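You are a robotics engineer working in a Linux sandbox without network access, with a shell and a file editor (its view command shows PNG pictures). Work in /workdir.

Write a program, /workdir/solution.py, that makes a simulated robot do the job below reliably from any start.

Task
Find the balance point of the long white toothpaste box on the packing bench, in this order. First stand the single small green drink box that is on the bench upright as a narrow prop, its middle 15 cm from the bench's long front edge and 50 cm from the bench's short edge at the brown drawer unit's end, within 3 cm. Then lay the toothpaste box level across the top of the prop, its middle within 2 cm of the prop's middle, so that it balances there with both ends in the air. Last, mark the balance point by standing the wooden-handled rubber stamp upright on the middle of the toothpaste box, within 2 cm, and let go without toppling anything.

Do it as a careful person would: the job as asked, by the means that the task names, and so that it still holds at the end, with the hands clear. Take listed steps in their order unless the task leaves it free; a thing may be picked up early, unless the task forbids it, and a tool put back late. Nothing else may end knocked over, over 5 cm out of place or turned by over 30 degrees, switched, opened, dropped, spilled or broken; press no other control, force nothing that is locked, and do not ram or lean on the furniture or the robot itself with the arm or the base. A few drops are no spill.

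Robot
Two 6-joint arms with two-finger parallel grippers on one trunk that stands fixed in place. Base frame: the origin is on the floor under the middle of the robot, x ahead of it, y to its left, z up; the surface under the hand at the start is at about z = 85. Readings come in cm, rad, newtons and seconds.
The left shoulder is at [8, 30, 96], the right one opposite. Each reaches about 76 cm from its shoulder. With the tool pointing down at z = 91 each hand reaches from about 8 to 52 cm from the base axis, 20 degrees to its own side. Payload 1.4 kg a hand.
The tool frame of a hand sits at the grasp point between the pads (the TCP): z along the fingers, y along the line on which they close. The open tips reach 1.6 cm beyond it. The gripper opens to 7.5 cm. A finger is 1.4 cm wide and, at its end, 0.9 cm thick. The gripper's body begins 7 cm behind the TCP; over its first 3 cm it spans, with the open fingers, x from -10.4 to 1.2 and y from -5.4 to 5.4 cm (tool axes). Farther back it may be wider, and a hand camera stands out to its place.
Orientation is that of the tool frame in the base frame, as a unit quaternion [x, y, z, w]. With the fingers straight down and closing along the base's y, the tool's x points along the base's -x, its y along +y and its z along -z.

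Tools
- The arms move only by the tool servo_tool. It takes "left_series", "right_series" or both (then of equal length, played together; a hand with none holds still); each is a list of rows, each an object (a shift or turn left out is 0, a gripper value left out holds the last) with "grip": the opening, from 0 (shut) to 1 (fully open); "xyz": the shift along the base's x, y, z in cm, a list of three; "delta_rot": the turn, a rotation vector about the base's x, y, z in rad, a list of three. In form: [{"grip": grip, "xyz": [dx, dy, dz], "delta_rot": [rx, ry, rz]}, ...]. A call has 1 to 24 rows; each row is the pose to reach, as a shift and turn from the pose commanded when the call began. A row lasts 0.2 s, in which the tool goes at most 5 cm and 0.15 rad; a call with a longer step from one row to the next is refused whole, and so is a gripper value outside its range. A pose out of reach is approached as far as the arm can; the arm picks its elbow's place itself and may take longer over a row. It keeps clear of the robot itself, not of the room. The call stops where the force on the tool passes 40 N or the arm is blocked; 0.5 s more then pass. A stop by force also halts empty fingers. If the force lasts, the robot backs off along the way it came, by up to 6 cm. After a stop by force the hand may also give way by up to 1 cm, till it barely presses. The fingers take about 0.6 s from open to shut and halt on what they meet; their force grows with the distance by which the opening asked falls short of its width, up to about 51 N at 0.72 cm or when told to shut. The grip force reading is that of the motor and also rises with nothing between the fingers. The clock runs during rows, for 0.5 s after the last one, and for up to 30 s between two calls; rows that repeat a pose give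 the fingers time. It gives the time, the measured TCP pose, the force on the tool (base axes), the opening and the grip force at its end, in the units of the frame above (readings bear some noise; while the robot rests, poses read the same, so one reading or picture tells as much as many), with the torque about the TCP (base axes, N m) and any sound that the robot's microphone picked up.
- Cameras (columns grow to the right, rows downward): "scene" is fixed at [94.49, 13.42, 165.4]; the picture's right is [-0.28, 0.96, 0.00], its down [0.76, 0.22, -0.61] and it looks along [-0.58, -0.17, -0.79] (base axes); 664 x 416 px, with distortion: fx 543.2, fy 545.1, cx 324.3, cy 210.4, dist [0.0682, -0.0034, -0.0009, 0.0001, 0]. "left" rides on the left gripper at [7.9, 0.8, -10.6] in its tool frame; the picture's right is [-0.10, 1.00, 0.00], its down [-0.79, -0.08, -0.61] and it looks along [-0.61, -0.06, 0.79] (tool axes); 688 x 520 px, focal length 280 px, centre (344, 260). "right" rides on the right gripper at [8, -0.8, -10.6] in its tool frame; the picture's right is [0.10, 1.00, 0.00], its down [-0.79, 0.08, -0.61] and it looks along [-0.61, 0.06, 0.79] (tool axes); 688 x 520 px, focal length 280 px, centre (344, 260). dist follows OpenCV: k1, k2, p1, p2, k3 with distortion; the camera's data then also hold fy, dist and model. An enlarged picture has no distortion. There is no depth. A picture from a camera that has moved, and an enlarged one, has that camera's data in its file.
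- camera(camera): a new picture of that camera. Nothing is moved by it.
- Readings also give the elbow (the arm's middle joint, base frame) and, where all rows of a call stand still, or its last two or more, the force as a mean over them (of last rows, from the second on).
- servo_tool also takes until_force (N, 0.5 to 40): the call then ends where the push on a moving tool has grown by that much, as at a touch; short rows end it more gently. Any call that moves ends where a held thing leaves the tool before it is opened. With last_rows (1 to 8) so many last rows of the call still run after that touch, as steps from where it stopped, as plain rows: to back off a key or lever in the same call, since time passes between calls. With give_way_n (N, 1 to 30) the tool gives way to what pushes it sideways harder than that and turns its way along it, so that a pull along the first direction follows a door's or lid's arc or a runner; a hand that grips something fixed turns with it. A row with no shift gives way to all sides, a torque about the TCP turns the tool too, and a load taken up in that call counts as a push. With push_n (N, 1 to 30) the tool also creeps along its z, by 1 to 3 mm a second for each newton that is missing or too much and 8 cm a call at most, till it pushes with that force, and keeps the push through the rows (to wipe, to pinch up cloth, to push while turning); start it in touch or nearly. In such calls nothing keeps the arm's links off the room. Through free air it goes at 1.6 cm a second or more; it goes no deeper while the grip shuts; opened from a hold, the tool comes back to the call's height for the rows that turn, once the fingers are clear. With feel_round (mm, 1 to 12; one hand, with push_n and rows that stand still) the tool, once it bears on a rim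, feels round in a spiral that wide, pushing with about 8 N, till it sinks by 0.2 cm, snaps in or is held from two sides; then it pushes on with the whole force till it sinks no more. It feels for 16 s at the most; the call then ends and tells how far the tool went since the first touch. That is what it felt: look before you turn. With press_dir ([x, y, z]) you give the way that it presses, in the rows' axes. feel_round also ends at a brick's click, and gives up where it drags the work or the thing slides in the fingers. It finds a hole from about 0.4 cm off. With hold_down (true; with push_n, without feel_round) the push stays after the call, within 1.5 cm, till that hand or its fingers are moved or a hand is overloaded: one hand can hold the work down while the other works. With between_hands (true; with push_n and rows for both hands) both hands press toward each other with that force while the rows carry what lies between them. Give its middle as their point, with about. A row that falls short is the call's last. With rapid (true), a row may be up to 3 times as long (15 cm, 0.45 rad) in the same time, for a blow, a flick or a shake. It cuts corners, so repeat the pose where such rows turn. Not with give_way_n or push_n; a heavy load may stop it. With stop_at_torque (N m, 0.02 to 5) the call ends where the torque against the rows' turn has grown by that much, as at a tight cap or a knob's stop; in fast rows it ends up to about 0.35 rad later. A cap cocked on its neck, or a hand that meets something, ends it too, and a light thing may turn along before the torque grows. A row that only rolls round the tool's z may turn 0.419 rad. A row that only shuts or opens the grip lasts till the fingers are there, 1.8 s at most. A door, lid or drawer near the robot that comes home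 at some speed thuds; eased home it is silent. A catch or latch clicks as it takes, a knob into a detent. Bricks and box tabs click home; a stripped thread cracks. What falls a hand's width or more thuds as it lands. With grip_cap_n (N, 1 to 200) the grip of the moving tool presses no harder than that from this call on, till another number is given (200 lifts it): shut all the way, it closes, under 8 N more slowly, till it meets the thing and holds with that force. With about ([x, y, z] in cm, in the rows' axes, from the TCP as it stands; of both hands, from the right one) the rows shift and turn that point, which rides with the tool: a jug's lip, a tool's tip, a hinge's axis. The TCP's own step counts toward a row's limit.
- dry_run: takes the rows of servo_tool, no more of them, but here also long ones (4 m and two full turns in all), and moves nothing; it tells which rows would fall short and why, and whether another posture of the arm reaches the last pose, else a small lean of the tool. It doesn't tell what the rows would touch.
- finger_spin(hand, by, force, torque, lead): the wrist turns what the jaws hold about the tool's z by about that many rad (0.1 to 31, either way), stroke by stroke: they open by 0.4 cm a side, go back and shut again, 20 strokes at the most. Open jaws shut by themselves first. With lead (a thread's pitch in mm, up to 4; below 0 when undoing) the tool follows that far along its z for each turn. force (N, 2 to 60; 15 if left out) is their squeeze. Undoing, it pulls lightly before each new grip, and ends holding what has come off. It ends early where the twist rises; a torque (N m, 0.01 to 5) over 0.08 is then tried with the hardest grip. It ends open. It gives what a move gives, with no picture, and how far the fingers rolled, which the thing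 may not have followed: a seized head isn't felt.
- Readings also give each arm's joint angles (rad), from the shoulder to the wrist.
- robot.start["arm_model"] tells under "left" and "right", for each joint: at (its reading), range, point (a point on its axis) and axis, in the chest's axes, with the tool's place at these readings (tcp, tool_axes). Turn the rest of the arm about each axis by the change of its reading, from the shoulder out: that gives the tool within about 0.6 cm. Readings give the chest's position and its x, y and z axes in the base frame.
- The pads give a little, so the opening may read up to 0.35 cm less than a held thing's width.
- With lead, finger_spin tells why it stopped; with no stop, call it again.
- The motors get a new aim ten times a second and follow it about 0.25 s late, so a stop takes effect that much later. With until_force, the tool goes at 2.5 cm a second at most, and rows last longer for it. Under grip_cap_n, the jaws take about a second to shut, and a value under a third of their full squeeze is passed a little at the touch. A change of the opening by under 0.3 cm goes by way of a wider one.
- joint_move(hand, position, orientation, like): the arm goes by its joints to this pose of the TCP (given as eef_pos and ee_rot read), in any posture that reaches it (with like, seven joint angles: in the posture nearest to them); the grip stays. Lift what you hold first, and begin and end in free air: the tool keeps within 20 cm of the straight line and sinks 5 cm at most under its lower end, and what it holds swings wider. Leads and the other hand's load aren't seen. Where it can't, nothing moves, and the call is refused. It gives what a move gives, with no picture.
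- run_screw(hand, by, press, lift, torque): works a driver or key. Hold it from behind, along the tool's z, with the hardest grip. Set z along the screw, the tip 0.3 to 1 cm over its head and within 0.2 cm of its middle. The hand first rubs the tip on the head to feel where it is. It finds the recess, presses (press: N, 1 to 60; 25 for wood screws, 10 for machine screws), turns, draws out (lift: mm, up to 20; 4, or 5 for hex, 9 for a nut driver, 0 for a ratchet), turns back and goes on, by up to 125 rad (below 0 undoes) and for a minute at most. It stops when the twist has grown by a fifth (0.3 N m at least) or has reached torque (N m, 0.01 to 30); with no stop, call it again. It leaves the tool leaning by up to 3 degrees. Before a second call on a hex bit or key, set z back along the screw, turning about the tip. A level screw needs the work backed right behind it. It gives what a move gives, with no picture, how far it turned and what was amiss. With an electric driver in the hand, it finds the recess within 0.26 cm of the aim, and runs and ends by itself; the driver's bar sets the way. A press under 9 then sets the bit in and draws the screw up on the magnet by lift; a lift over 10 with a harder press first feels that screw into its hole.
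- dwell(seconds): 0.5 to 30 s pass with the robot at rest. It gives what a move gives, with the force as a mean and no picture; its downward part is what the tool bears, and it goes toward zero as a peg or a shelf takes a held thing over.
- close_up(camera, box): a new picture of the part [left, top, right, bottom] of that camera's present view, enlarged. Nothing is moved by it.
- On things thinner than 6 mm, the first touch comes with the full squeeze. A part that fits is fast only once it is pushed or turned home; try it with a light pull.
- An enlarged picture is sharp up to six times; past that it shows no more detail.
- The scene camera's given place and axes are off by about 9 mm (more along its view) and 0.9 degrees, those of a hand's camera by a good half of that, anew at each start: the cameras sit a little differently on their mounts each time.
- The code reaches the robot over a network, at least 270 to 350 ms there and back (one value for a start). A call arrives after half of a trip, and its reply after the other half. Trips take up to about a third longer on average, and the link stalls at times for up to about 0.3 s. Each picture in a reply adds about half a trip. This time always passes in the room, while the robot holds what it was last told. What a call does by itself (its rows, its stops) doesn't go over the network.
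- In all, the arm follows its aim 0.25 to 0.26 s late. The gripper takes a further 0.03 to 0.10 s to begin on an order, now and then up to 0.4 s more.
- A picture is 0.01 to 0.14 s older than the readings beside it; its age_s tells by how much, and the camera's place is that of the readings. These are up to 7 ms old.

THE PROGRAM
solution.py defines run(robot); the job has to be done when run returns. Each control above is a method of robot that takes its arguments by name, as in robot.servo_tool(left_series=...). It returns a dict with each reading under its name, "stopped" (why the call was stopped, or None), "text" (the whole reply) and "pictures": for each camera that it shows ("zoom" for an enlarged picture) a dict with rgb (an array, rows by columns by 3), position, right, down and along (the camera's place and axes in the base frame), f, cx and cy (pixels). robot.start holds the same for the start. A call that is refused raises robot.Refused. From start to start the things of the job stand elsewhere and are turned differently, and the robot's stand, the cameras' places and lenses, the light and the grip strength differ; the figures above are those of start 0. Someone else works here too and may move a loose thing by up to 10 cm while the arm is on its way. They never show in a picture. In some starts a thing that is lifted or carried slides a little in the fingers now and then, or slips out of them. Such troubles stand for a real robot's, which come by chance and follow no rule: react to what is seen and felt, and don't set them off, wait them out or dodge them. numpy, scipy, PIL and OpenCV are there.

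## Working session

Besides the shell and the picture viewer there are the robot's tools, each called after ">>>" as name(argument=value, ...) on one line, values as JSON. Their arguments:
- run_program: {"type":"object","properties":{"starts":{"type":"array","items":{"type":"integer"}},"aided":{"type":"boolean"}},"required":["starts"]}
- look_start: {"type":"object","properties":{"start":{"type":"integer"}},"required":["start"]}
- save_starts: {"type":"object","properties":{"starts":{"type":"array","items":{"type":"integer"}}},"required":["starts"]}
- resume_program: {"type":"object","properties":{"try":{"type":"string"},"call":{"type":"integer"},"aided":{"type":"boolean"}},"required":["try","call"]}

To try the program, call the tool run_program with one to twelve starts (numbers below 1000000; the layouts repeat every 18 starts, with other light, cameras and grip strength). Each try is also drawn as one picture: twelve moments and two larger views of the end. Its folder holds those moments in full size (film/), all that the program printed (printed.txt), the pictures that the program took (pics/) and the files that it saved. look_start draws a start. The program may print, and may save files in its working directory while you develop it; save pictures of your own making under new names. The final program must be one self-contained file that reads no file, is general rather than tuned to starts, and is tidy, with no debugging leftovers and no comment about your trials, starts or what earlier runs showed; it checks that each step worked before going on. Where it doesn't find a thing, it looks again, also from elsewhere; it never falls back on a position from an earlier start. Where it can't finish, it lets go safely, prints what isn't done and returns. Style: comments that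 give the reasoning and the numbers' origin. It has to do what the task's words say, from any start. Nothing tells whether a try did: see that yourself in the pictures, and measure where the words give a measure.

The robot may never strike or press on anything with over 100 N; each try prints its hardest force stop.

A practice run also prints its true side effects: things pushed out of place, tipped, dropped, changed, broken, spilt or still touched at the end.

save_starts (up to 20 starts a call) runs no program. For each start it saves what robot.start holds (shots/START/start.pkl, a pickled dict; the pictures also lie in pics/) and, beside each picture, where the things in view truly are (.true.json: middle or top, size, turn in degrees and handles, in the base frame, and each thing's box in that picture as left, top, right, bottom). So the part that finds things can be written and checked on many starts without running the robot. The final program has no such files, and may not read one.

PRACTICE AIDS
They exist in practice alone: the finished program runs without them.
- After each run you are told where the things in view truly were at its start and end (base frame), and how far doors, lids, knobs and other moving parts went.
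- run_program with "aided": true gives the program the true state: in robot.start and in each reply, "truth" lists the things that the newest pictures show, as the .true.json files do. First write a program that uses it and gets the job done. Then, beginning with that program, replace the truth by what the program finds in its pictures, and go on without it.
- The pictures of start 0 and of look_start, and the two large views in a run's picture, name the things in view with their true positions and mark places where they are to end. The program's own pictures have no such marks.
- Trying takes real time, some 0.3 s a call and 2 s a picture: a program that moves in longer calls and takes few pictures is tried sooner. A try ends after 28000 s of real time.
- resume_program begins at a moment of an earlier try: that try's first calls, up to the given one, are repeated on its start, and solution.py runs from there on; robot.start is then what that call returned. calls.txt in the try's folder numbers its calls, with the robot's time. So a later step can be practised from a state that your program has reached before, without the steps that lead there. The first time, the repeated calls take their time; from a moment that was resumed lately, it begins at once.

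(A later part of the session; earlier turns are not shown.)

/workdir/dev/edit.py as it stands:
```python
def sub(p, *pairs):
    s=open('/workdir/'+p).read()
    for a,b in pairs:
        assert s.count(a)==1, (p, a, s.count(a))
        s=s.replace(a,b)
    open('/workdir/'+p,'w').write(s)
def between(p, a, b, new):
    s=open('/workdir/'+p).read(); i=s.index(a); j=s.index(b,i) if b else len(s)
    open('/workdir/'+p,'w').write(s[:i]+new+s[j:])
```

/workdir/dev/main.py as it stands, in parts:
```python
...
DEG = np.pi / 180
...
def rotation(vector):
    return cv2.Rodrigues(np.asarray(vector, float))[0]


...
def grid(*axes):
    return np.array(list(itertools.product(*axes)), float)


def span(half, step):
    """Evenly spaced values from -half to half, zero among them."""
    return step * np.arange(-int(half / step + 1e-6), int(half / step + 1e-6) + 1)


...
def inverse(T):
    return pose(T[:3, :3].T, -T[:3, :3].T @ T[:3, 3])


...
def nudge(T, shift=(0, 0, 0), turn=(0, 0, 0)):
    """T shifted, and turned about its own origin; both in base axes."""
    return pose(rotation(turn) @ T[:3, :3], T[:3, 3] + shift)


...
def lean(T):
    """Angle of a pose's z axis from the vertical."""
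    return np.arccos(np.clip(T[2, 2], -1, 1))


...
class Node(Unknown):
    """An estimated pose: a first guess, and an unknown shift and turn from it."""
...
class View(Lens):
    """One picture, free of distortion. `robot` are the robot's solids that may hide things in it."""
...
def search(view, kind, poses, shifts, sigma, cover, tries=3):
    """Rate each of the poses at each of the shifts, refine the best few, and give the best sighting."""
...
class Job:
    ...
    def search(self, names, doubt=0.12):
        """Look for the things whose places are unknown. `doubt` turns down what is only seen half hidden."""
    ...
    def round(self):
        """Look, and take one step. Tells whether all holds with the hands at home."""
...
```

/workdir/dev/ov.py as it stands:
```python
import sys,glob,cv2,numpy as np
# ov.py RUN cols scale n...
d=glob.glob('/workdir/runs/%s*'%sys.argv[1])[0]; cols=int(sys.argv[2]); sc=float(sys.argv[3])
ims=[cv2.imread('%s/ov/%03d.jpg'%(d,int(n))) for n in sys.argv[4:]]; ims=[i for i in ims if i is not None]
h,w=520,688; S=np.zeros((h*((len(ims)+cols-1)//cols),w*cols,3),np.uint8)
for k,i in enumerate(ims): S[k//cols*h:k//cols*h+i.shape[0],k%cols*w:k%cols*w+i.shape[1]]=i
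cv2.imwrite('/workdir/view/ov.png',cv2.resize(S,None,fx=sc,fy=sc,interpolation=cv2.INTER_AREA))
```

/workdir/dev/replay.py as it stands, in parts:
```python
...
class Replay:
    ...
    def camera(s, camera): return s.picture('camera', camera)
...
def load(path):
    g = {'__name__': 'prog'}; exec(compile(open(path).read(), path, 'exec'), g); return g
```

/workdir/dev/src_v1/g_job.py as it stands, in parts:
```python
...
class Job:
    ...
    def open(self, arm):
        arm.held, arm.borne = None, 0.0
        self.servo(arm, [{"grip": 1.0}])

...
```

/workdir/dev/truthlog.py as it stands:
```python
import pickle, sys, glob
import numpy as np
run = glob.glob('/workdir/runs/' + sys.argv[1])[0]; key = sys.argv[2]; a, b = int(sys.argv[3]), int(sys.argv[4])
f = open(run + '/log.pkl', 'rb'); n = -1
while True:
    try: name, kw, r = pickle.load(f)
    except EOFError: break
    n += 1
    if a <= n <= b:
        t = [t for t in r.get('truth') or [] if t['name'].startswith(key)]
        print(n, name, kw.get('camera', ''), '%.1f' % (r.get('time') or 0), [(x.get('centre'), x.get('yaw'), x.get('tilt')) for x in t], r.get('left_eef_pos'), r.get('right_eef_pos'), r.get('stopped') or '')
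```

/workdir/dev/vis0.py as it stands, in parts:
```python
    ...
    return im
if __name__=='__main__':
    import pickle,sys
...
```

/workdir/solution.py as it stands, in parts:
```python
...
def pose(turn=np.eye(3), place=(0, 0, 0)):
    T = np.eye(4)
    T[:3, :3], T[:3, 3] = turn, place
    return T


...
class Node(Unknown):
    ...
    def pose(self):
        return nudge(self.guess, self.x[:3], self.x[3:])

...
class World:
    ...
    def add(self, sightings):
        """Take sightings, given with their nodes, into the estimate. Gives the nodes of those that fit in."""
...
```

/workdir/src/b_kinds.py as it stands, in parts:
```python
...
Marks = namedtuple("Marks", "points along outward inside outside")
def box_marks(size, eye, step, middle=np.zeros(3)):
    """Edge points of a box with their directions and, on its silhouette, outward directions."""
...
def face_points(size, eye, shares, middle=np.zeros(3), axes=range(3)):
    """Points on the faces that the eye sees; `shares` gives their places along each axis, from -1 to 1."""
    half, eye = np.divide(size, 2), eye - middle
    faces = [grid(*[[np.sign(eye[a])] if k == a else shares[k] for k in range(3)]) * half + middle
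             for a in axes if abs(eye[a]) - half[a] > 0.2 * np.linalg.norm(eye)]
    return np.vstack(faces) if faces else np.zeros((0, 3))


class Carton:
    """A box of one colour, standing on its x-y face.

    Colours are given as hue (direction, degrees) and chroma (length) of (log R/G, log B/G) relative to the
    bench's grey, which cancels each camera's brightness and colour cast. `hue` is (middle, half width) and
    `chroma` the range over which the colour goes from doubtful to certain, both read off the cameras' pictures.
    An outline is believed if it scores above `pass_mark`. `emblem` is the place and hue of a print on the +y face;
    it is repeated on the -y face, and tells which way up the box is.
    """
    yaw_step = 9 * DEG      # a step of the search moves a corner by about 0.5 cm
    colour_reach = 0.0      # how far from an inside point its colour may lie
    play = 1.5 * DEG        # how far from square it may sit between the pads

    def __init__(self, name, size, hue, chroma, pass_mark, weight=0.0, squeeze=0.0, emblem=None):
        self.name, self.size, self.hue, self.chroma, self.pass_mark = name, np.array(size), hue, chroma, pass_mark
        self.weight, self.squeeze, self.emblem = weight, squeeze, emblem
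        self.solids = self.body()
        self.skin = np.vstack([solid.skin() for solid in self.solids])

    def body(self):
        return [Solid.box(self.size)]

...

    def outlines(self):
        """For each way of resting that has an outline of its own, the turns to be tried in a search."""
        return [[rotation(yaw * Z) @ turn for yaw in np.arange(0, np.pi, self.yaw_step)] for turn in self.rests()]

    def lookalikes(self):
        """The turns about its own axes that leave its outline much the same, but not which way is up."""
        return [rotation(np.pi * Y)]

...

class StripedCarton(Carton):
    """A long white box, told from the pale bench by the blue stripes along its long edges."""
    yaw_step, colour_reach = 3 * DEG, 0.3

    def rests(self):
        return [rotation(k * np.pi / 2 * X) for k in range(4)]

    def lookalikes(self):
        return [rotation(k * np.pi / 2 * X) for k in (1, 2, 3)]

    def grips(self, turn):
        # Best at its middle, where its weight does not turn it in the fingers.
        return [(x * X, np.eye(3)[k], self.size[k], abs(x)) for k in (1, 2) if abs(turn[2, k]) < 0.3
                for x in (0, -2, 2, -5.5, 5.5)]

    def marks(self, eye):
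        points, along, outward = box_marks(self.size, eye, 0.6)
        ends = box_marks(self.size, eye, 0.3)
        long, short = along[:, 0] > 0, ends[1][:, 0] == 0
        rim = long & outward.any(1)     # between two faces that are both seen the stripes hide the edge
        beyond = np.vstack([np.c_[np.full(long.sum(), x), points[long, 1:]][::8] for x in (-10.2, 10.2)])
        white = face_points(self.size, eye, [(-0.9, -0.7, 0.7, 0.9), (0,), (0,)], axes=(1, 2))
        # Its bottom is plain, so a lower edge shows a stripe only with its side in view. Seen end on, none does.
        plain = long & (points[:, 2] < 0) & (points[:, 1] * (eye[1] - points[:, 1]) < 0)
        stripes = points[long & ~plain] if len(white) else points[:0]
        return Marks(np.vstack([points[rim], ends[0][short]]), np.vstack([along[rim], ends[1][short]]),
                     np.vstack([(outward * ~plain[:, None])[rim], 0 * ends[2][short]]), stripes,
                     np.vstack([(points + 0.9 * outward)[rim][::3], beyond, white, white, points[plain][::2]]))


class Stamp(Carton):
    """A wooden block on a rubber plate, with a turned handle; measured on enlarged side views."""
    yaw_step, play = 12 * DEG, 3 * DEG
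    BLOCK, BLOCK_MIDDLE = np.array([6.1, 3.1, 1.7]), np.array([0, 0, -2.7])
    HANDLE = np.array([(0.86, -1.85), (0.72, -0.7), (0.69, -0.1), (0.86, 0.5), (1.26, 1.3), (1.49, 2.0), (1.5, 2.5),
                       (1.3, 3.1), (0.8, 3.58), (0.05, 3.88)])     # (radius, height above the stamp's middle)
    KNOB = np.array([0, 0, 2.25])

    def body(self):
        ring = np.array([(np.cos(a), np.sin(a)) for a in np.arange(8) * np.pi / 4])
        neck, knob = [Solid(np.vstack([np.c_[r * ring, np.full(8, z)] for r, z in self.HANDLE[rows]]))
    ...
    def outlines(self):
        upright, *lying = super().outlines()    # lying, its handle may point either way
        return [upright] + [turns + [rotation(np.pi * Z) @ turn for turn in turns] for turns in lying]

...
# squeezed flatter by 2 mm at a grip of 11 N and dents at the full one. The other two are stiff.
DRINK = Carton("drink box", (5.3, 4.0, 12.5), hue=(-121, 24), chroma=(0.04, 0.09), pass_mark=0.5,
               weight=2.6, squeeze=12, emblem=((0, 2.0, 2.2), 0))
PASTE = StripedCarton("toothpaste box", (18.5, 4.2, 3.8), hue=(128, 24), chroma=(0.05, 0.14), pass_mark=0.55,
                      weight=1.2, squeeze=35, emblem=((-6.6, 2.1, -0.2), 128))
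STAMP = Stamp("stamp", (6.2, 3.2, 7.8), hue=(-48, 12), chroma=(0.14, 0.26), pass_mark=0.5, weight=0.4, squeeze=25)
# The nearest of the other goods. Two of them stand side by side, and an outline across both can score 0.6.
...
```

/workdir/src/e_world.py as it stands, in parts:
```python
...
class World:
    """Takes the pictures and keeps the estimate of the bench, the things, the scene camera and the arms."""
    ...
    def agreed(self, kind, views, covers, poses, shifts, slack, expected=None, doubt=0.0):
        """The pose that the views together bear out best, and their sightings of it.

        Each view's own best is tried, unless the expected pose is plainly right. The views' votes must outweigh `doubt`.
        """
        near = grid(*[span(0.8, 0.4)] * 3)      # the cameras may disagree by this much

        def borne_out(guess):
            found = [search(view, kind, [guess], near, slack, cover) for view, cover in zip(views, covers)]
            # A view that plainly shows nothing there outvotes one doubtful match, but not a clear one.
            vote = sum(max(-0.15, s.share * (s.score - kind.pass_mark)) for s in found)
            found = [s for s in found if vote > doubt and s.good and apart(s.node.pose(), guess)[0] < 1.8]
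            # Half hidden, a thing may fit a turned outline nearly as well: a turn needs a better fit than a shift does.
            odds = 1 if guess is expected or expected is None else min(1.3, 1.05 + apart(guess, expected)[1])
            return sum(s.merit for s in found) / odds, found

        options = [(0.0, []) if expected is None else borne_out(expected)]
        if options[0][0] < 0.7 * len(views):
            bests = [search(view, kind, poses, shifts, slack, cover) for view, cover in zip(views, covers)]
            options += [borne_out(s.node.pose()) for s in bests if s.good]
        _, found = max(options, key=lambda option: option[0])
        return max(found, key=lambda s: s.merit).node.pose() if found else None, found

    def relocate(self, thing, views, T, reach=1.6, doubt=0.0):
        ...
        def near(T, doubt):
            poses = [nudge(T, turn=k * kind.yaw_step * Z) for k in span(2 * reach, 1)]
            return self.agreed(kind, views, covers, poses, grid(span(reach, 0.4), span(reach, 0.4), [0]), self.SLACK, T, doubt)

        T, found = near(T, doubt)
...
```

```bash
cd /workdir; for s in 100 103 105; do echo == $s; grep "PLAN\|SETBACK\|picked\|SABO\|slid" runs/015_start$s/trace.txt | cut -c1-130; done; echo; awk '/PLAN tooth/{f=1} f' runs/015_start104/trace.txt | grep -v "drink box (\|stamp (\|reach\|review" | cut -c1-170 | head -36
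```

```text
== 100
[ 23  70s] PLAN drink box left cost 1.5 tilt 45 to [45.41  8.3  85.  ]
[ 49 102s]   slid 0.08
[ 49 102s] picked width 3.60
[ 78 143s] PLAN toothpaste box left cost 2.9 tilt 30 to [45.51  8.17 97.5 ]
[101 184s]   slid 0.20
[101 184s] picked width 4.09
[131 242s] PLAN stamp right cost 0.6 tilt 55 to [ 45.37   8.3  101.3 ]
[153 285s]   slid 0.36
[153 285s] picked width 3.01
[154 296s] SABOTAGE stamp (43.2 -3.5 106.9 y140 l2.8)
[156 301s] SETBACK the stamp slipped out of the fingers
[172 334s] PLAN stamp left cost 0.5 tilt 50 to [ 45.18   8.02 101.36]
[199 377s]   slid 0.66
[199 377s] picked width 2.96
== 103
[ 21  75s] PLAN drink box right cost 1.7 tilt 55 to [45.83  9.01 85.  ]
[ 40 102s]   slid 2.03
[ 45 114s] SETBACK the drink box slid in the fingers
[ 55 129s] PLAN drink box right cost 1.7 tilt 55 to [45.9   9.09 85.  ]
[ 79 160s]   slid 0.10
[ 79 160s] picked width 3.55
[108 208s] PLAN toothpaste box left cost 3.7 tilt 45 to [45.97  9.41 97.52]
[112 217s] SETBACK the toothpaste box is not where it was
[116 233s] PLAN toothpaste box left cost 10.4 tilt 35 to [46.11  9.34 97.52]
[138 280s]   slid 0.42
[138 280s] picked width 4.07
[140 296s] SABOTAGE tooth (49.4 16.4 106.4 y-19 l150.9)
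[142 301s] SETBACK the toothpaste box slipped out of the fingers
[158 337s] PLAN toothpaste box left cost 9.5 tilt 45 to [46.37  9.3  97.52]
[187 377s]   slid 0.57
[187 377s] picked width 4.08
[189 386s] SETBACK the toothpaste box slipped out of the fingers
[204 430s] PLAN toothpaste box left cost 9.1 tilt 45 to [46.45  9.34 97.51]
[234 469s]   slid 0.36
[234 469s] picked width 4.13
[234 469s] SETBACK no clear way for the left arm
[240 469s]   slid 0.14
[271 535s] PLAN toothpaste box left cost 3.9 tilt 40 to [46.49  9.31 97.51]
[294 572s]   slid 0.11
[294 572s] picked width 4.11
[323 645s] PLAN stamp left cost 0.6 tilt 50 to [ 46.66   9.38 101.43]
[342 686s]   slid 0.31
[342 686s] picked width 3.15
== 105
[ 21  62s] PLAN drink box right cost 1.6 tilt 40 to [44.64 -1.6  85.  ]
[ 44  91s]   slid 0.12
[ 44  91s] picked width 3.64
[ 74 132s] PLAN toothpaste box left cost 8.1 tilt 20 to [43.26 25.95 85.  ]
[ 79 169s] SETBACK the toothpaste box is not where it was
[ 93 220s] PLAN toothpaste box left cost 4.9 tilt 35 to [43.98 -1.3  97.53]
[114 255s]   slid 0.32
[114 255s] picked width 4.06
[117 273s] SABOTAGE tooth (43.9 -1.1 103.6 y-46 l0.6)
[119 277s] SETBACK the toothpaste box slipped out of the fingers
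[132 312s] PLAN stamp right cost 0.6 tilt 45 to [ 44.32  -1.15 101.39]
[157 350s]   slid 0.46
[157 350s] picked width 2.98

[ 77 163s] PLAN toothpaste box left cost 2.5 tilt 45 to [45.45  8.01 97.51]
[ 81 171s]   relocate toothpaste box (47.9 25.8 86.9 y109 l0.1) l0.86 r0.73 s0.69 true [47.5, 26.4, 86.9] y-71.0 t0 err [ 0.4  -0.57 -0.  ]
[ 81 171s]      emblem [0.0, 0.0, 0.0, 0.0]
[ 85 177s]   relocate toothpaste box FAILED
[ 85 177s] SETBACK the toothpaste box is not where it was
[ 97 177s]   relocate toothpaste box (56.2 24.9 86.9 y107 l0.1) l0.61 r0.65 s0.61 true [55.7, 25.5, 86.9] y-72.0 t0 err [ 0.51 -0.62 -0.01]
[ 97 177s]      emblem [0.0, 0.01, 0.0, -0.01]
        toothpaste box (56.2 24.9 86.9 y107 l0.1) n3 true [55.7, 25.5, 86.9] y-72.0 t0 err [ 0.51 -0.62 -0.01] 
[ 98 228s] PLAN toothpaste box left cost 3.7 tilt 45 to [45.44  8.05 97.52]
[102 237s]   relocate toothpaste box (55.5 24.6 86.9 y113 l0.0) r0.66 true [55.7, 25.5, 86.9] y-72.0 t0 err [-0.2 -0.9 -0. ]
[102 237s]      emblem [0.0, 0.01, 0.0, -0.01]
[107 244s]   relocate toothpaste box FAILED
[107 244s] SETBACK the toothpaste box is not where it was
[119 244s]   relocate toothpaste box FAILED
[119 244s]      emblem [0.0, -0.01, 0.0, 0.01]
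[122 244s]   relocate toothpaste box FAILED
[125 244s]   relocate toothpaste box FAILED
[128 244s]   relocate toothpaste box FAILED
        toothpaste box MISSING 
[136 305s]   relocate toothpaste box (56.2 24.9 86.9 y108 l0.1) l0.59 r0.64 s0.62 true [55.7, 25.5, 86.9] y-72.0 t0 err [ 0.47 -0.59 -0.04]
[136 305s]      emblem [0.01, 0.0, -0.01, 0.0]
[138 305s]   relocate pink box FAILED
[138 305s] PLAN toothpaste box left cost 3.6 tilt 45 to [45.45  8.05 97.52]
[142 342s]   relocate toothpaste box FAILED
[142 342s] SETBACK the toothpaste box is not where it was
[154 342s]   relocate toothpaste box (55.6 24.6 86.9 y113 l0.0) r0.67 true [55.7, 25.5, 86.9] y-72.0 t0 err [-0.15 -0.94 -0.01]
[154 342s]      emblem [0.0, -0.01, 0.0, 0.01]
        toothpaste box (55.6 24.6 86.9 y113 l0.0) n1 true [55.7, 25.5, 86.9] y-72.0 t0 err [-0.15 -0.94 -0.01] 
[155 390s] PLAN toothpaste box left cost 2.6 tilt 45 to [45.45  8.05 97.52]
[159 398s]   relocate toothpaste box FAILED
[159 398s] SETBACK the toothpaste box is not where it was
[171 398s]     DROPPED left toothpaste box 0.63/1.00
[171 398s]   relocate toothpaste box (55.3 24.7 86.9 y114 l0.2) r0.66 s0.58 true [55.7, 25.5, 86.9] y-72.0 t0 err [-0.39 -0.83 -0.01]
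[171 398s]      emblem [0.0, -0.0, 0.0, 0.0]
        toothpaste box (55.3 24.7 86.9 y114 l0.2) n2 true [55.7, 25.5, 86.9] y-72.0 t0 err [-0.39 -0.83 -0.01] 
[172 447s] PLAN toothpaste box left cost 2.5 tilt 45 to [45.43  8.04 97.51]
```

```bash
cd /workdir; python dev/ov.py 015_start104 3 0.7 95 96 97 100 101 102 105 106 107
```

```text
(no output)
```

View /workdir/view/ov.png

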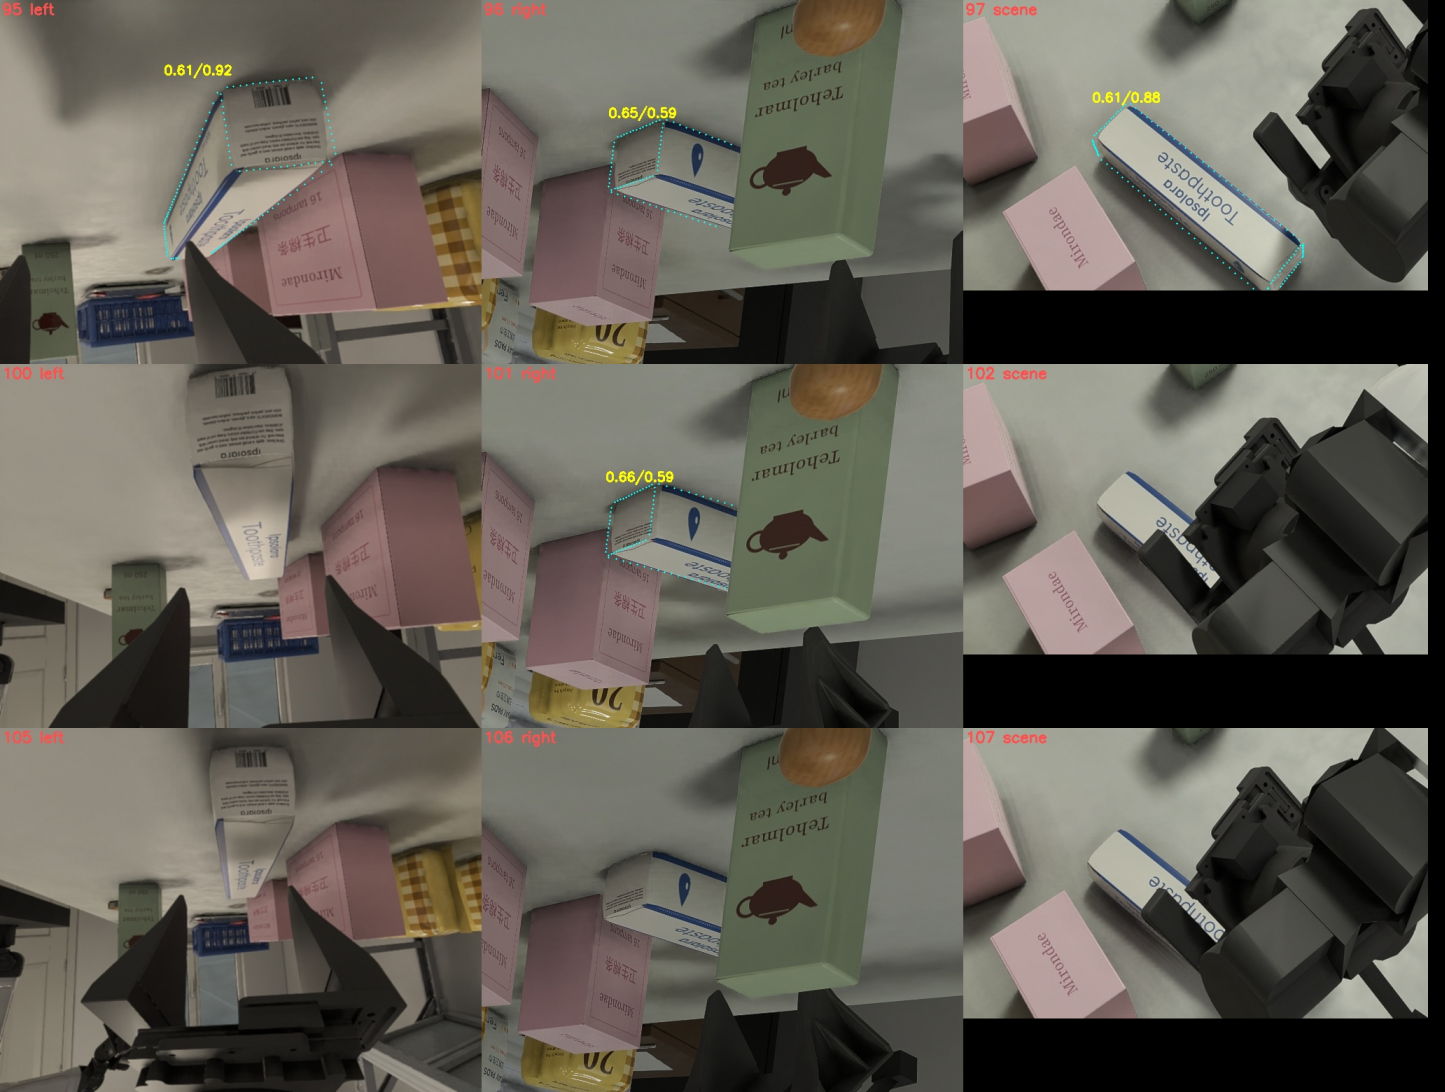

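```bash
cd /workdir; mkdir -p ds; cat > dev/mkds.py <<'E'
# mkds.py RUN upto : replay with the run's own code; save views with true poses (shifted by the estimate's common error)
import sys, os; sys.path.insert(0, '/workdir/dev')
from replay import *
d = '/tmp/rp_' + sys.argv[1]; os.makedirs(d, exist_ok=True); os.chdir(d)
R = Replay(sys.argv[1], int(sys.argv[2])); g = load(R.dir + '/solution.py')
g['_flush'] = lambda keep: g['_VIEWS'].__delitem__(slice(0, -8))
if '_SAB' in g: g['_SAB'] = {}
out = []; seen = set(); off = {}
old = g['World'].agreed
def agreed(w, kind, views, covers, *a, **k):
    r = old(w, kind, views, covers, *a, **k)
    L = g['_L']; key = (L.n, kind.name)
    t = [t for n, t in L.truth.items() if n.startswith(g['_KEY'][kind.name]) and 'centre' in t]
    if kind.name != 'pink box' and t and key not in seen and len(views) > 1:
        t = t[0]
        if r[1] and len(r[1]) > 1 and np.linalg.norm(r[0][:3, 3] - t['centre']) < 2.5:
            off[0] = np.mean([s.node.pose()[:3, 3] for s in r[1]], 0) - t['centre']
        if 0 in off:
            seen.add(key)
            out.append(dict(n=L.n, kind=kind.name, truth=dict(t), off=off[0].copy(), est=r[0], held=any(a.held and a.held.kind is kind for a in w.arms.values()),
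                views=[dict(name=getattr(getattr(v.camera, 'arm', None), 'hand', 'scene'), png=cv2.imencode('.png', v.rgb)[1], f=v.f, centre=v.centre, grey=v.grey, cam=v.camera.pose(), cover=c.astype(np.float32)) for v, c in zip(views, covers)]))
    return r
g['World'].agreed = agreed
try: g['run'](R)
except End: pass
pickle.dump(out, open('/workdir/ds/%s.pkl' % sys.argv[1], 'wb')); print(sys.argv[1], len(out))
E
export OMP_NUM_THREADS=1 OPENBLAS_NUM_THREADS=1; df -h /workdir | tail -1
(for r in 013_start9:200 013_start10:190 013_start14:200 013_start17:130 015_start104:145 015_start105:116; do python dev/mkds.py ${r%:*} ${r#*:} | tail -1; done) > /tmp/a 2>&1 & (for r in 014_start17:200 014_start100:143 014_start101:138 014_start102:42 015_start103:138 015_start100:153; do python dev/mkds.py ${r%:*} ${r#*:} | tail -1; done) > /tmp/b 2>&1; wait; cat /tmp/a /tmp/b
```

```text
/dev/vda        252G  4.2G   78G   6% /
Still running in the background as job /tmp/bash_jobs.1000/a2461c926bf8 (pid 4656).
```

```bash
cd /workdir; cat > dev/t_ds.py <<'E'
from util import *
def records(kindname, step=1):
    k=0
    for f in sorted(glob.glob('/workdir/ds/*.pkl')):
        for r in pickle.load(open(f,'rb')):
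            t=r['truth']
            if r['kind']!=kindname or (t.get('tilt') or 0)>6: continue
            if t.get('yaw') is None:
                if r['est'] is None or lean(r['est'])>0.1: continue
                T=pose(r['est'][:3,:3],np.add(t['centre'],r['off']))
            else: T=pose(rotation(t['yaw']*DEG*Z),np.add(t['centre'],r['off']))
            k+=1
            if k%step: continue
            vs=[]
            for v in r['views']:
                view=View(dict(f=v['f'],cx=v['centre'][0],cy=v['centre'][1],rgb=cv2.imdecode(v['png'],1)),Node(v['cam'],np.ones(6)),[]); view.grey=v['grey']
                vs.append((v['name'],view,v['cover']))
            yield f.split('/')[-1][:-4],r,T,vs
NEAR=grid(*[span(0.8,0.4)]*3)
RING=np.array([s for s in grid(span(6,.5),span(6,.5),[0]) if np.linalg.norm(s)>2.6])
def evaluate(kinds,name,step=1,part=(0,1),false=True):
    res={k:[] for k in kinds}
    for i,(f,r,T,vs) in enumerate(records(name,step)):
        if i%part[1]!=part[0]: continue
        for key,(kind,flip) in kinds.items():
            T1=T@pose(rotation(flip*Z)); row=[]
            for nm,view,cover in vs:
                s=search(view,kind,[T1],NEAR,World.SLACK,cover); fs=(0,0,0)
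                if false and s.share>0.3:
                    q=search(view,kind,[nudge(T1,turn=a*DEG*Z) for a in (-6,0,6)],RING,World.SLACK,cover)
                    d=inverse(T1)@q.node.pose()
                    if np.linalg.norm(d[:3,3])>2 and q.share>0.3: fs=(q.score,q.share,abs(d[0,3])>2*abs(d[1,3]))
                e=(inverse(T1)@s.node.pose())[:3,3]
                row.append((s.score,s.share,getattr(s,'edge',0),getattr(s,'colour',0),*fs,*e,nm=='scene'))
            res[key].append((f,r['n'],np.array(row,float)))
    return res
def report(res):
    for key,rows in res.items():
        A=np.vstack([r[2] for r in rows]); A=A[A[:,1]>0.3]
        pc=lambda v,q:np.percentile(v,q).round(2) if len(v) else None
        best=[r[2][r[2][:,1]>0.3,0].max() if (r[2][:,1]>0.3).any() else 0 for r in rows]
        lat=A[(A[:,4]>0)&(A[:,6]==0),4]; lon=A[(A[:,4]>0)&(A[:,6]==1),4]
        print('%-10s n%d true'%(key,len(A)),pc(A[:,0],[2,10,25,50,90]),'best',pc(best,[0,3,10,50]),'edge',pc(A[:,2],[10,50]),'col',pc(A[:,3],[10,50]),'| false lat',len(lat),pc(lat,[50,90,99]),'lon',len(lon),pc(lon,[50,90]),'| err',np.sqrt((A[A[:,0]>.55,7:10]**2).mean(0)).round(2))
E
sleep 420; cat /tmp/a /tmp/b
```

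```text
013_start9 29
013_start10 27
013_start14 27
013_start17 19
015_start104 23
015_start105 16
014_start17 34
014_start100 22
014_start101 22
014_start102 5
015_start103 20
015_start100 23
```

```bash
cd /workdir; cat > /tmp/e1.py <<'E'
import sys; sys.path.insert(0,'/workdir/dev')
from t_ds import *
import copy
class Exact(StripedCarton):
    inner=False; folds=True; facing=0.22; colour_reach=0.2; width=0.5
    def marks(self, eye):
        half=self.size/2
        points, along, outward = box_marks(self.size, eye, 0.6)
        ends = box_marks(self.size, eye, 0.3)
        long, short = along[:, 0] > 0, ends[1][:, 0] == 0
        rim = long & outward.any(1)
        beyond = np.vstack([np.c_[np.full(long.sum(), x), points[long, 1:]][::8] for x in (-10.2, 10.2)])
        white = face_points(self.size, eye, [(-0.9, -0.7, 0.7, 0.9), (0,), (0,)], axes=(1, 2))
        fall=0*outward; inside=[np.zeros((0,3))]; extra=[np.zeros((0,9))]
        for n,down in ((Z,-Y),(Y,-Z),(-Y,-Z)):
            if (eye-n*half)@n > self.facing*np.linalg.norm(eye):
                on=long&(points@n>0)&(points@down>0); fall[on]=down
                inside.append(points[on]-0.22*down+0.05*n)
                if self.inner: extra.append(np.hstack([points[on]-self.width*down+0.05*n,along[on],-fall[on]])[::2])
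        use=long if self.folds else rim|fall.any(1)
        ex=np.vstack(extra)
        return Marks(np.vstack([points[use], ends[0][short],ex[:,:3]]), np.vstack([along[use], ends[1][short],ex[:,3:6]]),
                     np.vstack([fall[use], 0 * ends[2][short],ex[:,6:]]), np.vstack(inside),
                     np.vstack([(points + 0.9 * outward)[rim][::3], beyond, white, white]))
def mk(**k):
    e=copy.copy(PASTE); e.__class__=Exact; e.__dict__.update(k); return e
if __name__=='__main__':
    part=int(sys.argv[1])
    kinds=[{'old':(PASTE,0),'ex0':(mk(),0),'ex180':(mk(),np.pi)},{'nofold0':(mk(folds=False),0),'nofold180':(mk(folds=False),np.pi)}][part]
    report(evaluate(kinds,'toothpaste box',2))
E
export OMP_NUM_THREADS=1 OPENBLAS_NUM_THREADS=1; time (python /tmp/e1.py 0 > /tmp/a 2>&1 & python /tmp/e1.py 1 > /tmp/b 2>&1; wait); cat /tmp/a /tmp/b
```

```text
old        n151 true [0.52 0.59 0.65 0.75 0.85] best [0.62 0.64 0.66 0.83] edge [0.6  0.69] col [0.58 0.83] | false lat 7 [0.57 0.72 0.75] lon 125 [0.6  0.77] | err [0.66 0.56 0.46]
ex0        n148 true [0.58 0.69 0.81 0.84 0.9 ] best [0.78 0.8  0.83 0.87] edge [0.68 0.74] col [0.71 0.96] | false lat 7 [0.64 0.83 0.87] lon 129 [0.68 0.8 ] | err [0.62 0.49 0.43]
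ex180      n149 true [0.34 0.53 0.66 0.77 0.86] best [0.55 0.61 0.73 0.83] edge [0.63 0.71] col [0.45 0.8 ] | false lat 40 [0.6  0.71 0.81] lon 97 [0.66 0.77] | err [0.64 0.49 0.48]
nofold0    n151 true [0.58 0.69 0.8  0.83 0.9 ] best [0.74 0.8  0.82 0.87] edge [0.65 0.74] col [0.72 0.96] | false lat 9 [0.64 0.8  0.87] lon 127 [0.67 0.81] | err [0.63 0.5  0.44]
nofold180  n149 true [0.35 0.53 0.65 0.77 0.86] best [0.55 0.63 0.73 0.83] edge [0.61 0.71] col [0.45 0.8 ] | false lat 43 [0.59 0.7  0.8 ] lon 94 [0.66 0.77] | err [0.62 0.48 0.48]
real	3m34.389s
user	5m53.457s
sys	0m1.532s
```

```bash
cd /workdir; python - <<'E'
import sys; sys.path.insert(0,'dev')
from edit import *
between('src/b_kinds.py','class StripedCarton','class Stamp','''class StripedCarton(Carton):
    """A long white box, told from the pale bench by a blue stripe along one edge of its top and of each side."""
    yaw_step, colour_reach = 4 * DEG, 0.2
    twins = [np.eye(3), rotation(np.pi * Z)]
    STRIPES = [(Z, -Y), (Y, -Z), (-Y, -Z)]      # each printed face, and the way across it to its stripe (5 mm wide)

    def rests(self):
        return [rotation(k * np.pi / 2 * X) for k in range(4)]

    def lookalikes(self):
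        return self.rests()[1:]     # its section is nearly square

    def grips(self, turn):
        # Best at its middle, where its weight does not turn it in the fingers.
        return [(x * X, np.eye(3)[k], self.size[k], abs(x)) for k in (1, 2) if abs(turn[2, k]) < 0.3
                for x in (0, -2, 2, -5.5, 5.5)]

    def marks(self, eye):
        (points, along, outward), ends = box_marks(self.size, eye, 0.6), box_marks(self.size, eye, 0.3)
        long, short = along[:, 0] > 0, ends[1][:, 0] == 0
        white = face_points(self.size, eye, [(-0.9, -0.7, 0.7, 0.9), (0,), (0,)], axes=(1, 2))
        inside, outside = [points[:0]], [(points + 0.9 * outward)[long & outward.any(1)][::4], white]
        blue_ends = np.zeros_like(points)
        for face, across in self.STRIPES:
            if (eye - face * self.size / 2) @ face > 0.22 * np.linalg.norm(eye):
                blue_ends[long & (points @ face > 0) & (points @ across > 0)] = across
                # Only the ends of a stripe tell where the box lies lengthwise, so the points crowd there.
                middle = (face + across) * self.size / 2 - 0.25 * across
                for group, places in ((inside, (1, 3, 5, 6.5, 7.3, 7.8, 8.3, 8.8)), (outside, np.linspace(9.9, 11.4, 8))):
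                    group.append(middle + np.outer(np.outer((-1, 1), places), X))
        return Marks(np.vstack([points[long], ends[0][short]]), np.vstack([along[long], ends[1][short]]),
                     np.vstack([blue_ends[long], 0 * ends[2][short]]), np.vstack(inside), np.vstack(outside))


''')
between('src/b_kinds.py','    def outlines(self):\n        upright','    def lookalikes(self):\n        return []','')
sub('src/b_kinds.py',
('''    play = 1.5 * DEG        # how far from square it may sit between the pads
''','''    play = 1.5 * DEG        # how far from square it may sit between the pads
    twins = [np.eye(3)]     # the turns that keep the same way up and hardly change its looks
'''),
('''        """For each way of resting that has an outline of its own, the turns to be tried in a search."""
        return [[rotation(yaw * Z) @ turn for yaw in np.arange(0, np.pi, self.yaw_step)] for turn in self.rests()]
''','''        """For each way of resting, the turns to be tried in a search."""
        return [[rotation(yaw * Z) @ turn for yaw in np.arange(0, self.period, self.yaw_step)] for turn in self.rests()]
'''),
('''    yaw_step = 9 * DEG      # a step of the search moves a corner by about 0.5 cm
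''','''    yaw_step = 9 * DEG      # a step of the search moves a corner by about 0.5 cm
    period = np.pi          # the yaw after which its looks repeat
'''),
('''    yaw_step, colour_reach = 4 * DEG, 0.2''','''    yaw_step, period, colour_reach = 4 * DEG, 2 * np.pi, 0.2'''),
('''    yaw_step, play = 12 * DEG, 3 * DEG''','''    yaw_step, period, play = 12 * DEG, 2 * np.pi, 3 * DEG'''))
sub('src/e_world.py',
('''            poses = [nudge(T, turn=k * kind.yaw_step * Z) for k in span(2 * reach, 1)]
            return self.agreed(kind, views, covers, poses, grid(span(reach, 0.4), span(reach, 0.4), [0]), self.SLACK, T, doubt)
''','''            poses = [nudge(T @ pose(twin), turn=k * kind.yaw_step * Z) for twin in kind.twins for k in span(2 * reach, 1)]
            shifts = grid(span(reach, 0.4), span(reach, 0.4), [0])
            return self.agreed(kind, views, covers, poses, shifts, self.SLACK, T if thing.node else None, doubt)
'''),
('if options[0][0] < 0.7 * len(views):','if options[0][0] < 0.78 * len(views):'))
E
dev/build.sh dev; cat > /tmp/e2.py <<'E'
import sys; sys.path.insert(0,'/workdir/dev')
from t_ds import *
if sys.argv[1]=='0':
    r=evaluate({'new':(PASTE,0)},'toothpaste box',1); report(r); pickle.dump(r,open('/tmp/rp.pkl','wb'))
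else:
    for k in (DRINK,STAMP):
        r=evaluate({k.name:(k,0)},k.name,1); report(r); pickle.dump(r,open('/tmp/r%s.pkl'%k.name[0],'wb'))
E
export OMP_NUM_THREADS=1 OPENBLAS_NUM_THREADS=1; time (python /tmp/e2.py 0 > /tmp/a 2>&1 & python /tmp/e2.py 1 > /tmp/b 2>&1; wait); cat /tmp/a /tmp/b
```

```text
new        n303 true [0.58 0.71 0.81 0.84 0.9 ] best [0.77 0.83 0.84 0.87] edge [0.67 0.74] col [0.73 0.97] | false lat 21 [0.6  0.85 0.87] lon 244 [0.61 0.76] | err [0.6  0.53 0.44]
drink box  n318 true [0.73 0.79 0.82 0.85 0.92] best [0.79 0.83 0.87 0.91] edge [0.7  0.77] col [0.84 0.96] | false lat 104 [0.52 0.59 0.7 ] lon 20 [0.59 0.63] | err [0.22 0.29 0.34]
stamp      n123 true [0.56 0.63 0.73 0.79 0.9 ] best [0.77 0.78 0.79 0.85] edge [0.66 0.73] col [0.57 0.87] | false lat 37 [0.35 0.52 0.62] lon 13 [0.5  0.65] | err [0.63 0.42 0.43]
real	2m45.076s
user	5m11.406s
sys	0m1.149s
```

```bash
cd /workdir; sed -i 's/chroma=(0.04, 0.09), pass_mark=0.5,/chroma=(0.04, 0.09), pass_mark=0.58,/; s/chroma=(0.05, 0.14), pass_mark=0.55,/chroma=(0.05, 0.14), pass_mark=0.6,/; s/chroma=(0.14, 0.26), pass_mark=0.5,/chroma=(0.14, 0.26), pass_mark=0.53,/' src/b_kinds.py; awk -F'[][ ]+' '$2>=183 && $2<=270' runs/015_start103/trace.txt | grep -v "emblem\|relocate" | cut -c1-170 | head -36; python dev/truthlog.py 015_start103 tooth 182 190 | cut -c1-200
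```

```text
[184 377s]     reach left (44.6 18.4 90.4 y159 l135.5) miss [-0.08  0.06 -0.14] 0.8 deg
[187 377s]   held (49.9 16.3 90.1 y159 l2.5) l0.73 r0.78 s0.87 grasp [-4.42  0.    4.54] true [48.5, 16.1, 90.0] y158.0 t1 err [1.38 0.21 0.06]
[187 377s]   slid 0.57
[187 377s] picked width 4.08
[189 386s] SETBACK the toothpaste box slipped out of the fingers
[191 390s]     reach left (40.4 20.3 109.1 y159 l133.5) miss [ 0.22 -0.17 -0.37] 0.6 deg
[203 390s] review 
[204 430s]     reach left (38.0 34.0 113.0 y142 l127.0) miss [-0.19  0.12  0.52] 0.5 deg
[204 430s] PLAN toothpaste box left cost 9.1 tilt 45 to [46.45  9.34 97.51]
[205 437s]     reach left (39.7 19.9 102.0 y160 l135.0) miss [ 0.05 -0.04 -0.05] 0.9 deg
[209 442s]     reach left (39.7 19.8 92.3 y160 l134.9) miss [ 0.09 -0.04  0.62] 0.8 deg
[213 447s]     reach left (39.7 19.8 92.3 y160 l134.9) miss [-0.02 -0.04 -0.13] 0.1 deg
[218 453s]     reach left (44.4 18.1 88.1 y160 l134.9) miss [ 0.11 -0.08  0.02] 0.2 deg
[225 460s]     reach left (44.4 18.2 87.4 y160 l135.0) miss [-0.29  0.06 -0.38] 0.7 deg
[231 469s]     reach left (44.0 18.2 90.5 y160 l135.6) miss [-0.1   0.02 -0.1 ] 0.2 deg
[234 469s]   held (49.4 16.2 90.3 y160 l2.1) l0.74 r0.81 s0.87 grasp [-4.41 -0.03  4.32] true [48.0, 16.1, 90.2] y160.0 t0 err [1.42 0.11 0.06]
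[234 469s]   slid 0.36
[234 469s] picked width 4.13
[234 469s] SETBACK no clear way for the left arm
[237 469s] review 
[240 469s]   held (49.4 16.2 90.3 y160 l2.0) l0.74 r0.81 s0.87 grasp [-4.35 -0.04  4.2 ] true [48.0, 16.0, 90.3] y160.0 t0 err [1.45 0.21 0.01]
[240 469s]   slid 0.14
[241 481s]     reach left (40.8 23.8 92.0 y-164 l136.1) miss [ 0.4  -0.38  0.48] 1.2 deg
[242 485s]     reach left (37.8 29.2 90.4 y-127 l135.6) miss [-0.21 -0.18  0.31] 0.3 deg
[245 485s]   held (41.1 34.2 90.7 y-125 l1.8) l0.76 r0.76 grasp [-4.61  0.02  4.58] true [39.8, 33.6, 90.8] y-125.0 t2 err [ 1.26  0.57 -0.1 ]
[249 494s]     reach left (37.6 28.8 89.4 y-126 l135.5) miss [ 0.02  0.07 -0.08] 0.1 deg
[252 494s]   held (41.6 33.9 89.4 y-125 l1.5) l0.57 r0.78 s0.66 grasp [-4.47 -0.    4.71] true [40.1, 33.5, 89.4] y-126.0 t0 err [1.47 0.37 0.  ]
[252 494s]   lined up 2.5 [ 0.17 -0.19  2.5 ]
[254 502s]     reach left (37.6 28.8 88.1 y-124 l135.2) miss [ 0.13 -0.05  0.17] 0.5 deg
[257 502s]   held (41.4 34.2 87.9 y-125 l1.7) l0.74 r0.79 grasp [-4.61  0.03  4.61] true [40.0, 33.8, 88.1] y-126.0 t2 err [ 1.37  0.44 -0.19]
[257 502s]   lined up 1.0 [-0.02  0.18  1.01]
[260 512s]   lowered gap 0.01
[264 513s]   held (42.0 34.1 86.9 y-125 l1.0) l0.72 r0.79 grasp [-4.79  0.03  4.72] true [40.6, 33.5, 87.1] y-126.0 t2 err [ 1.39  0.57 -0.18]
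[266 524s]     reach left (35.0 24.7 92.6 y-125 l134.7) miss [-0.    0.23  0.02] 0.8 deg
[269 524s] review 
182 servo_tool  374.1 [([48.6, 16.1, 86.9], 158.0, 0)] [43.14, 18.63, 85.83] [37.31, -34.42, 112.65] 
183 servo_tool  376.0 [([47.8, 16.4, 88.6], 158.0, 3)] [42.36, 18.85, 87.95] [37.31, -34.42, 112.65] 
184 servo_tool  377.2 [([48.5, 16.2, 90.0], 158.0, 1)] [43.05, 18.63, 89.15] [37.31, -34.42, 112.65] 
185 close_up left 0.0 [([48.5, 16.2, 90.0], 158.0, 1)] None None 
186 close_up right 0.0 [([48.5, 16.1, 90.0], 158.0, 1)] None None 
187 close_up scene 0.0 [([48.5, 16.1, 90.0], 158.0, 1)] None None 
188 servo_tool  383.5 [([48.1, 16.1, 86.9], 160.0, 0)] [44.5, 18.23, 102.46] [37.31, -34.41, 112.65] stopped in row 9 (left hand): the held thing left the tool; the commanded pose is now the measured 
189 dwell  385.8 [([48.1, 16.1, 86.9], 160.0, 0)] [44.51, 18.24, 102.39] [37.31, -34.4, 112.65] 
190 servo_tool  387.4 [([48.1, 16.1, 86.9], 160.0, 0)] [44.38, 18.31, 102.98] [37.31, -34.4, 112.65] 
```

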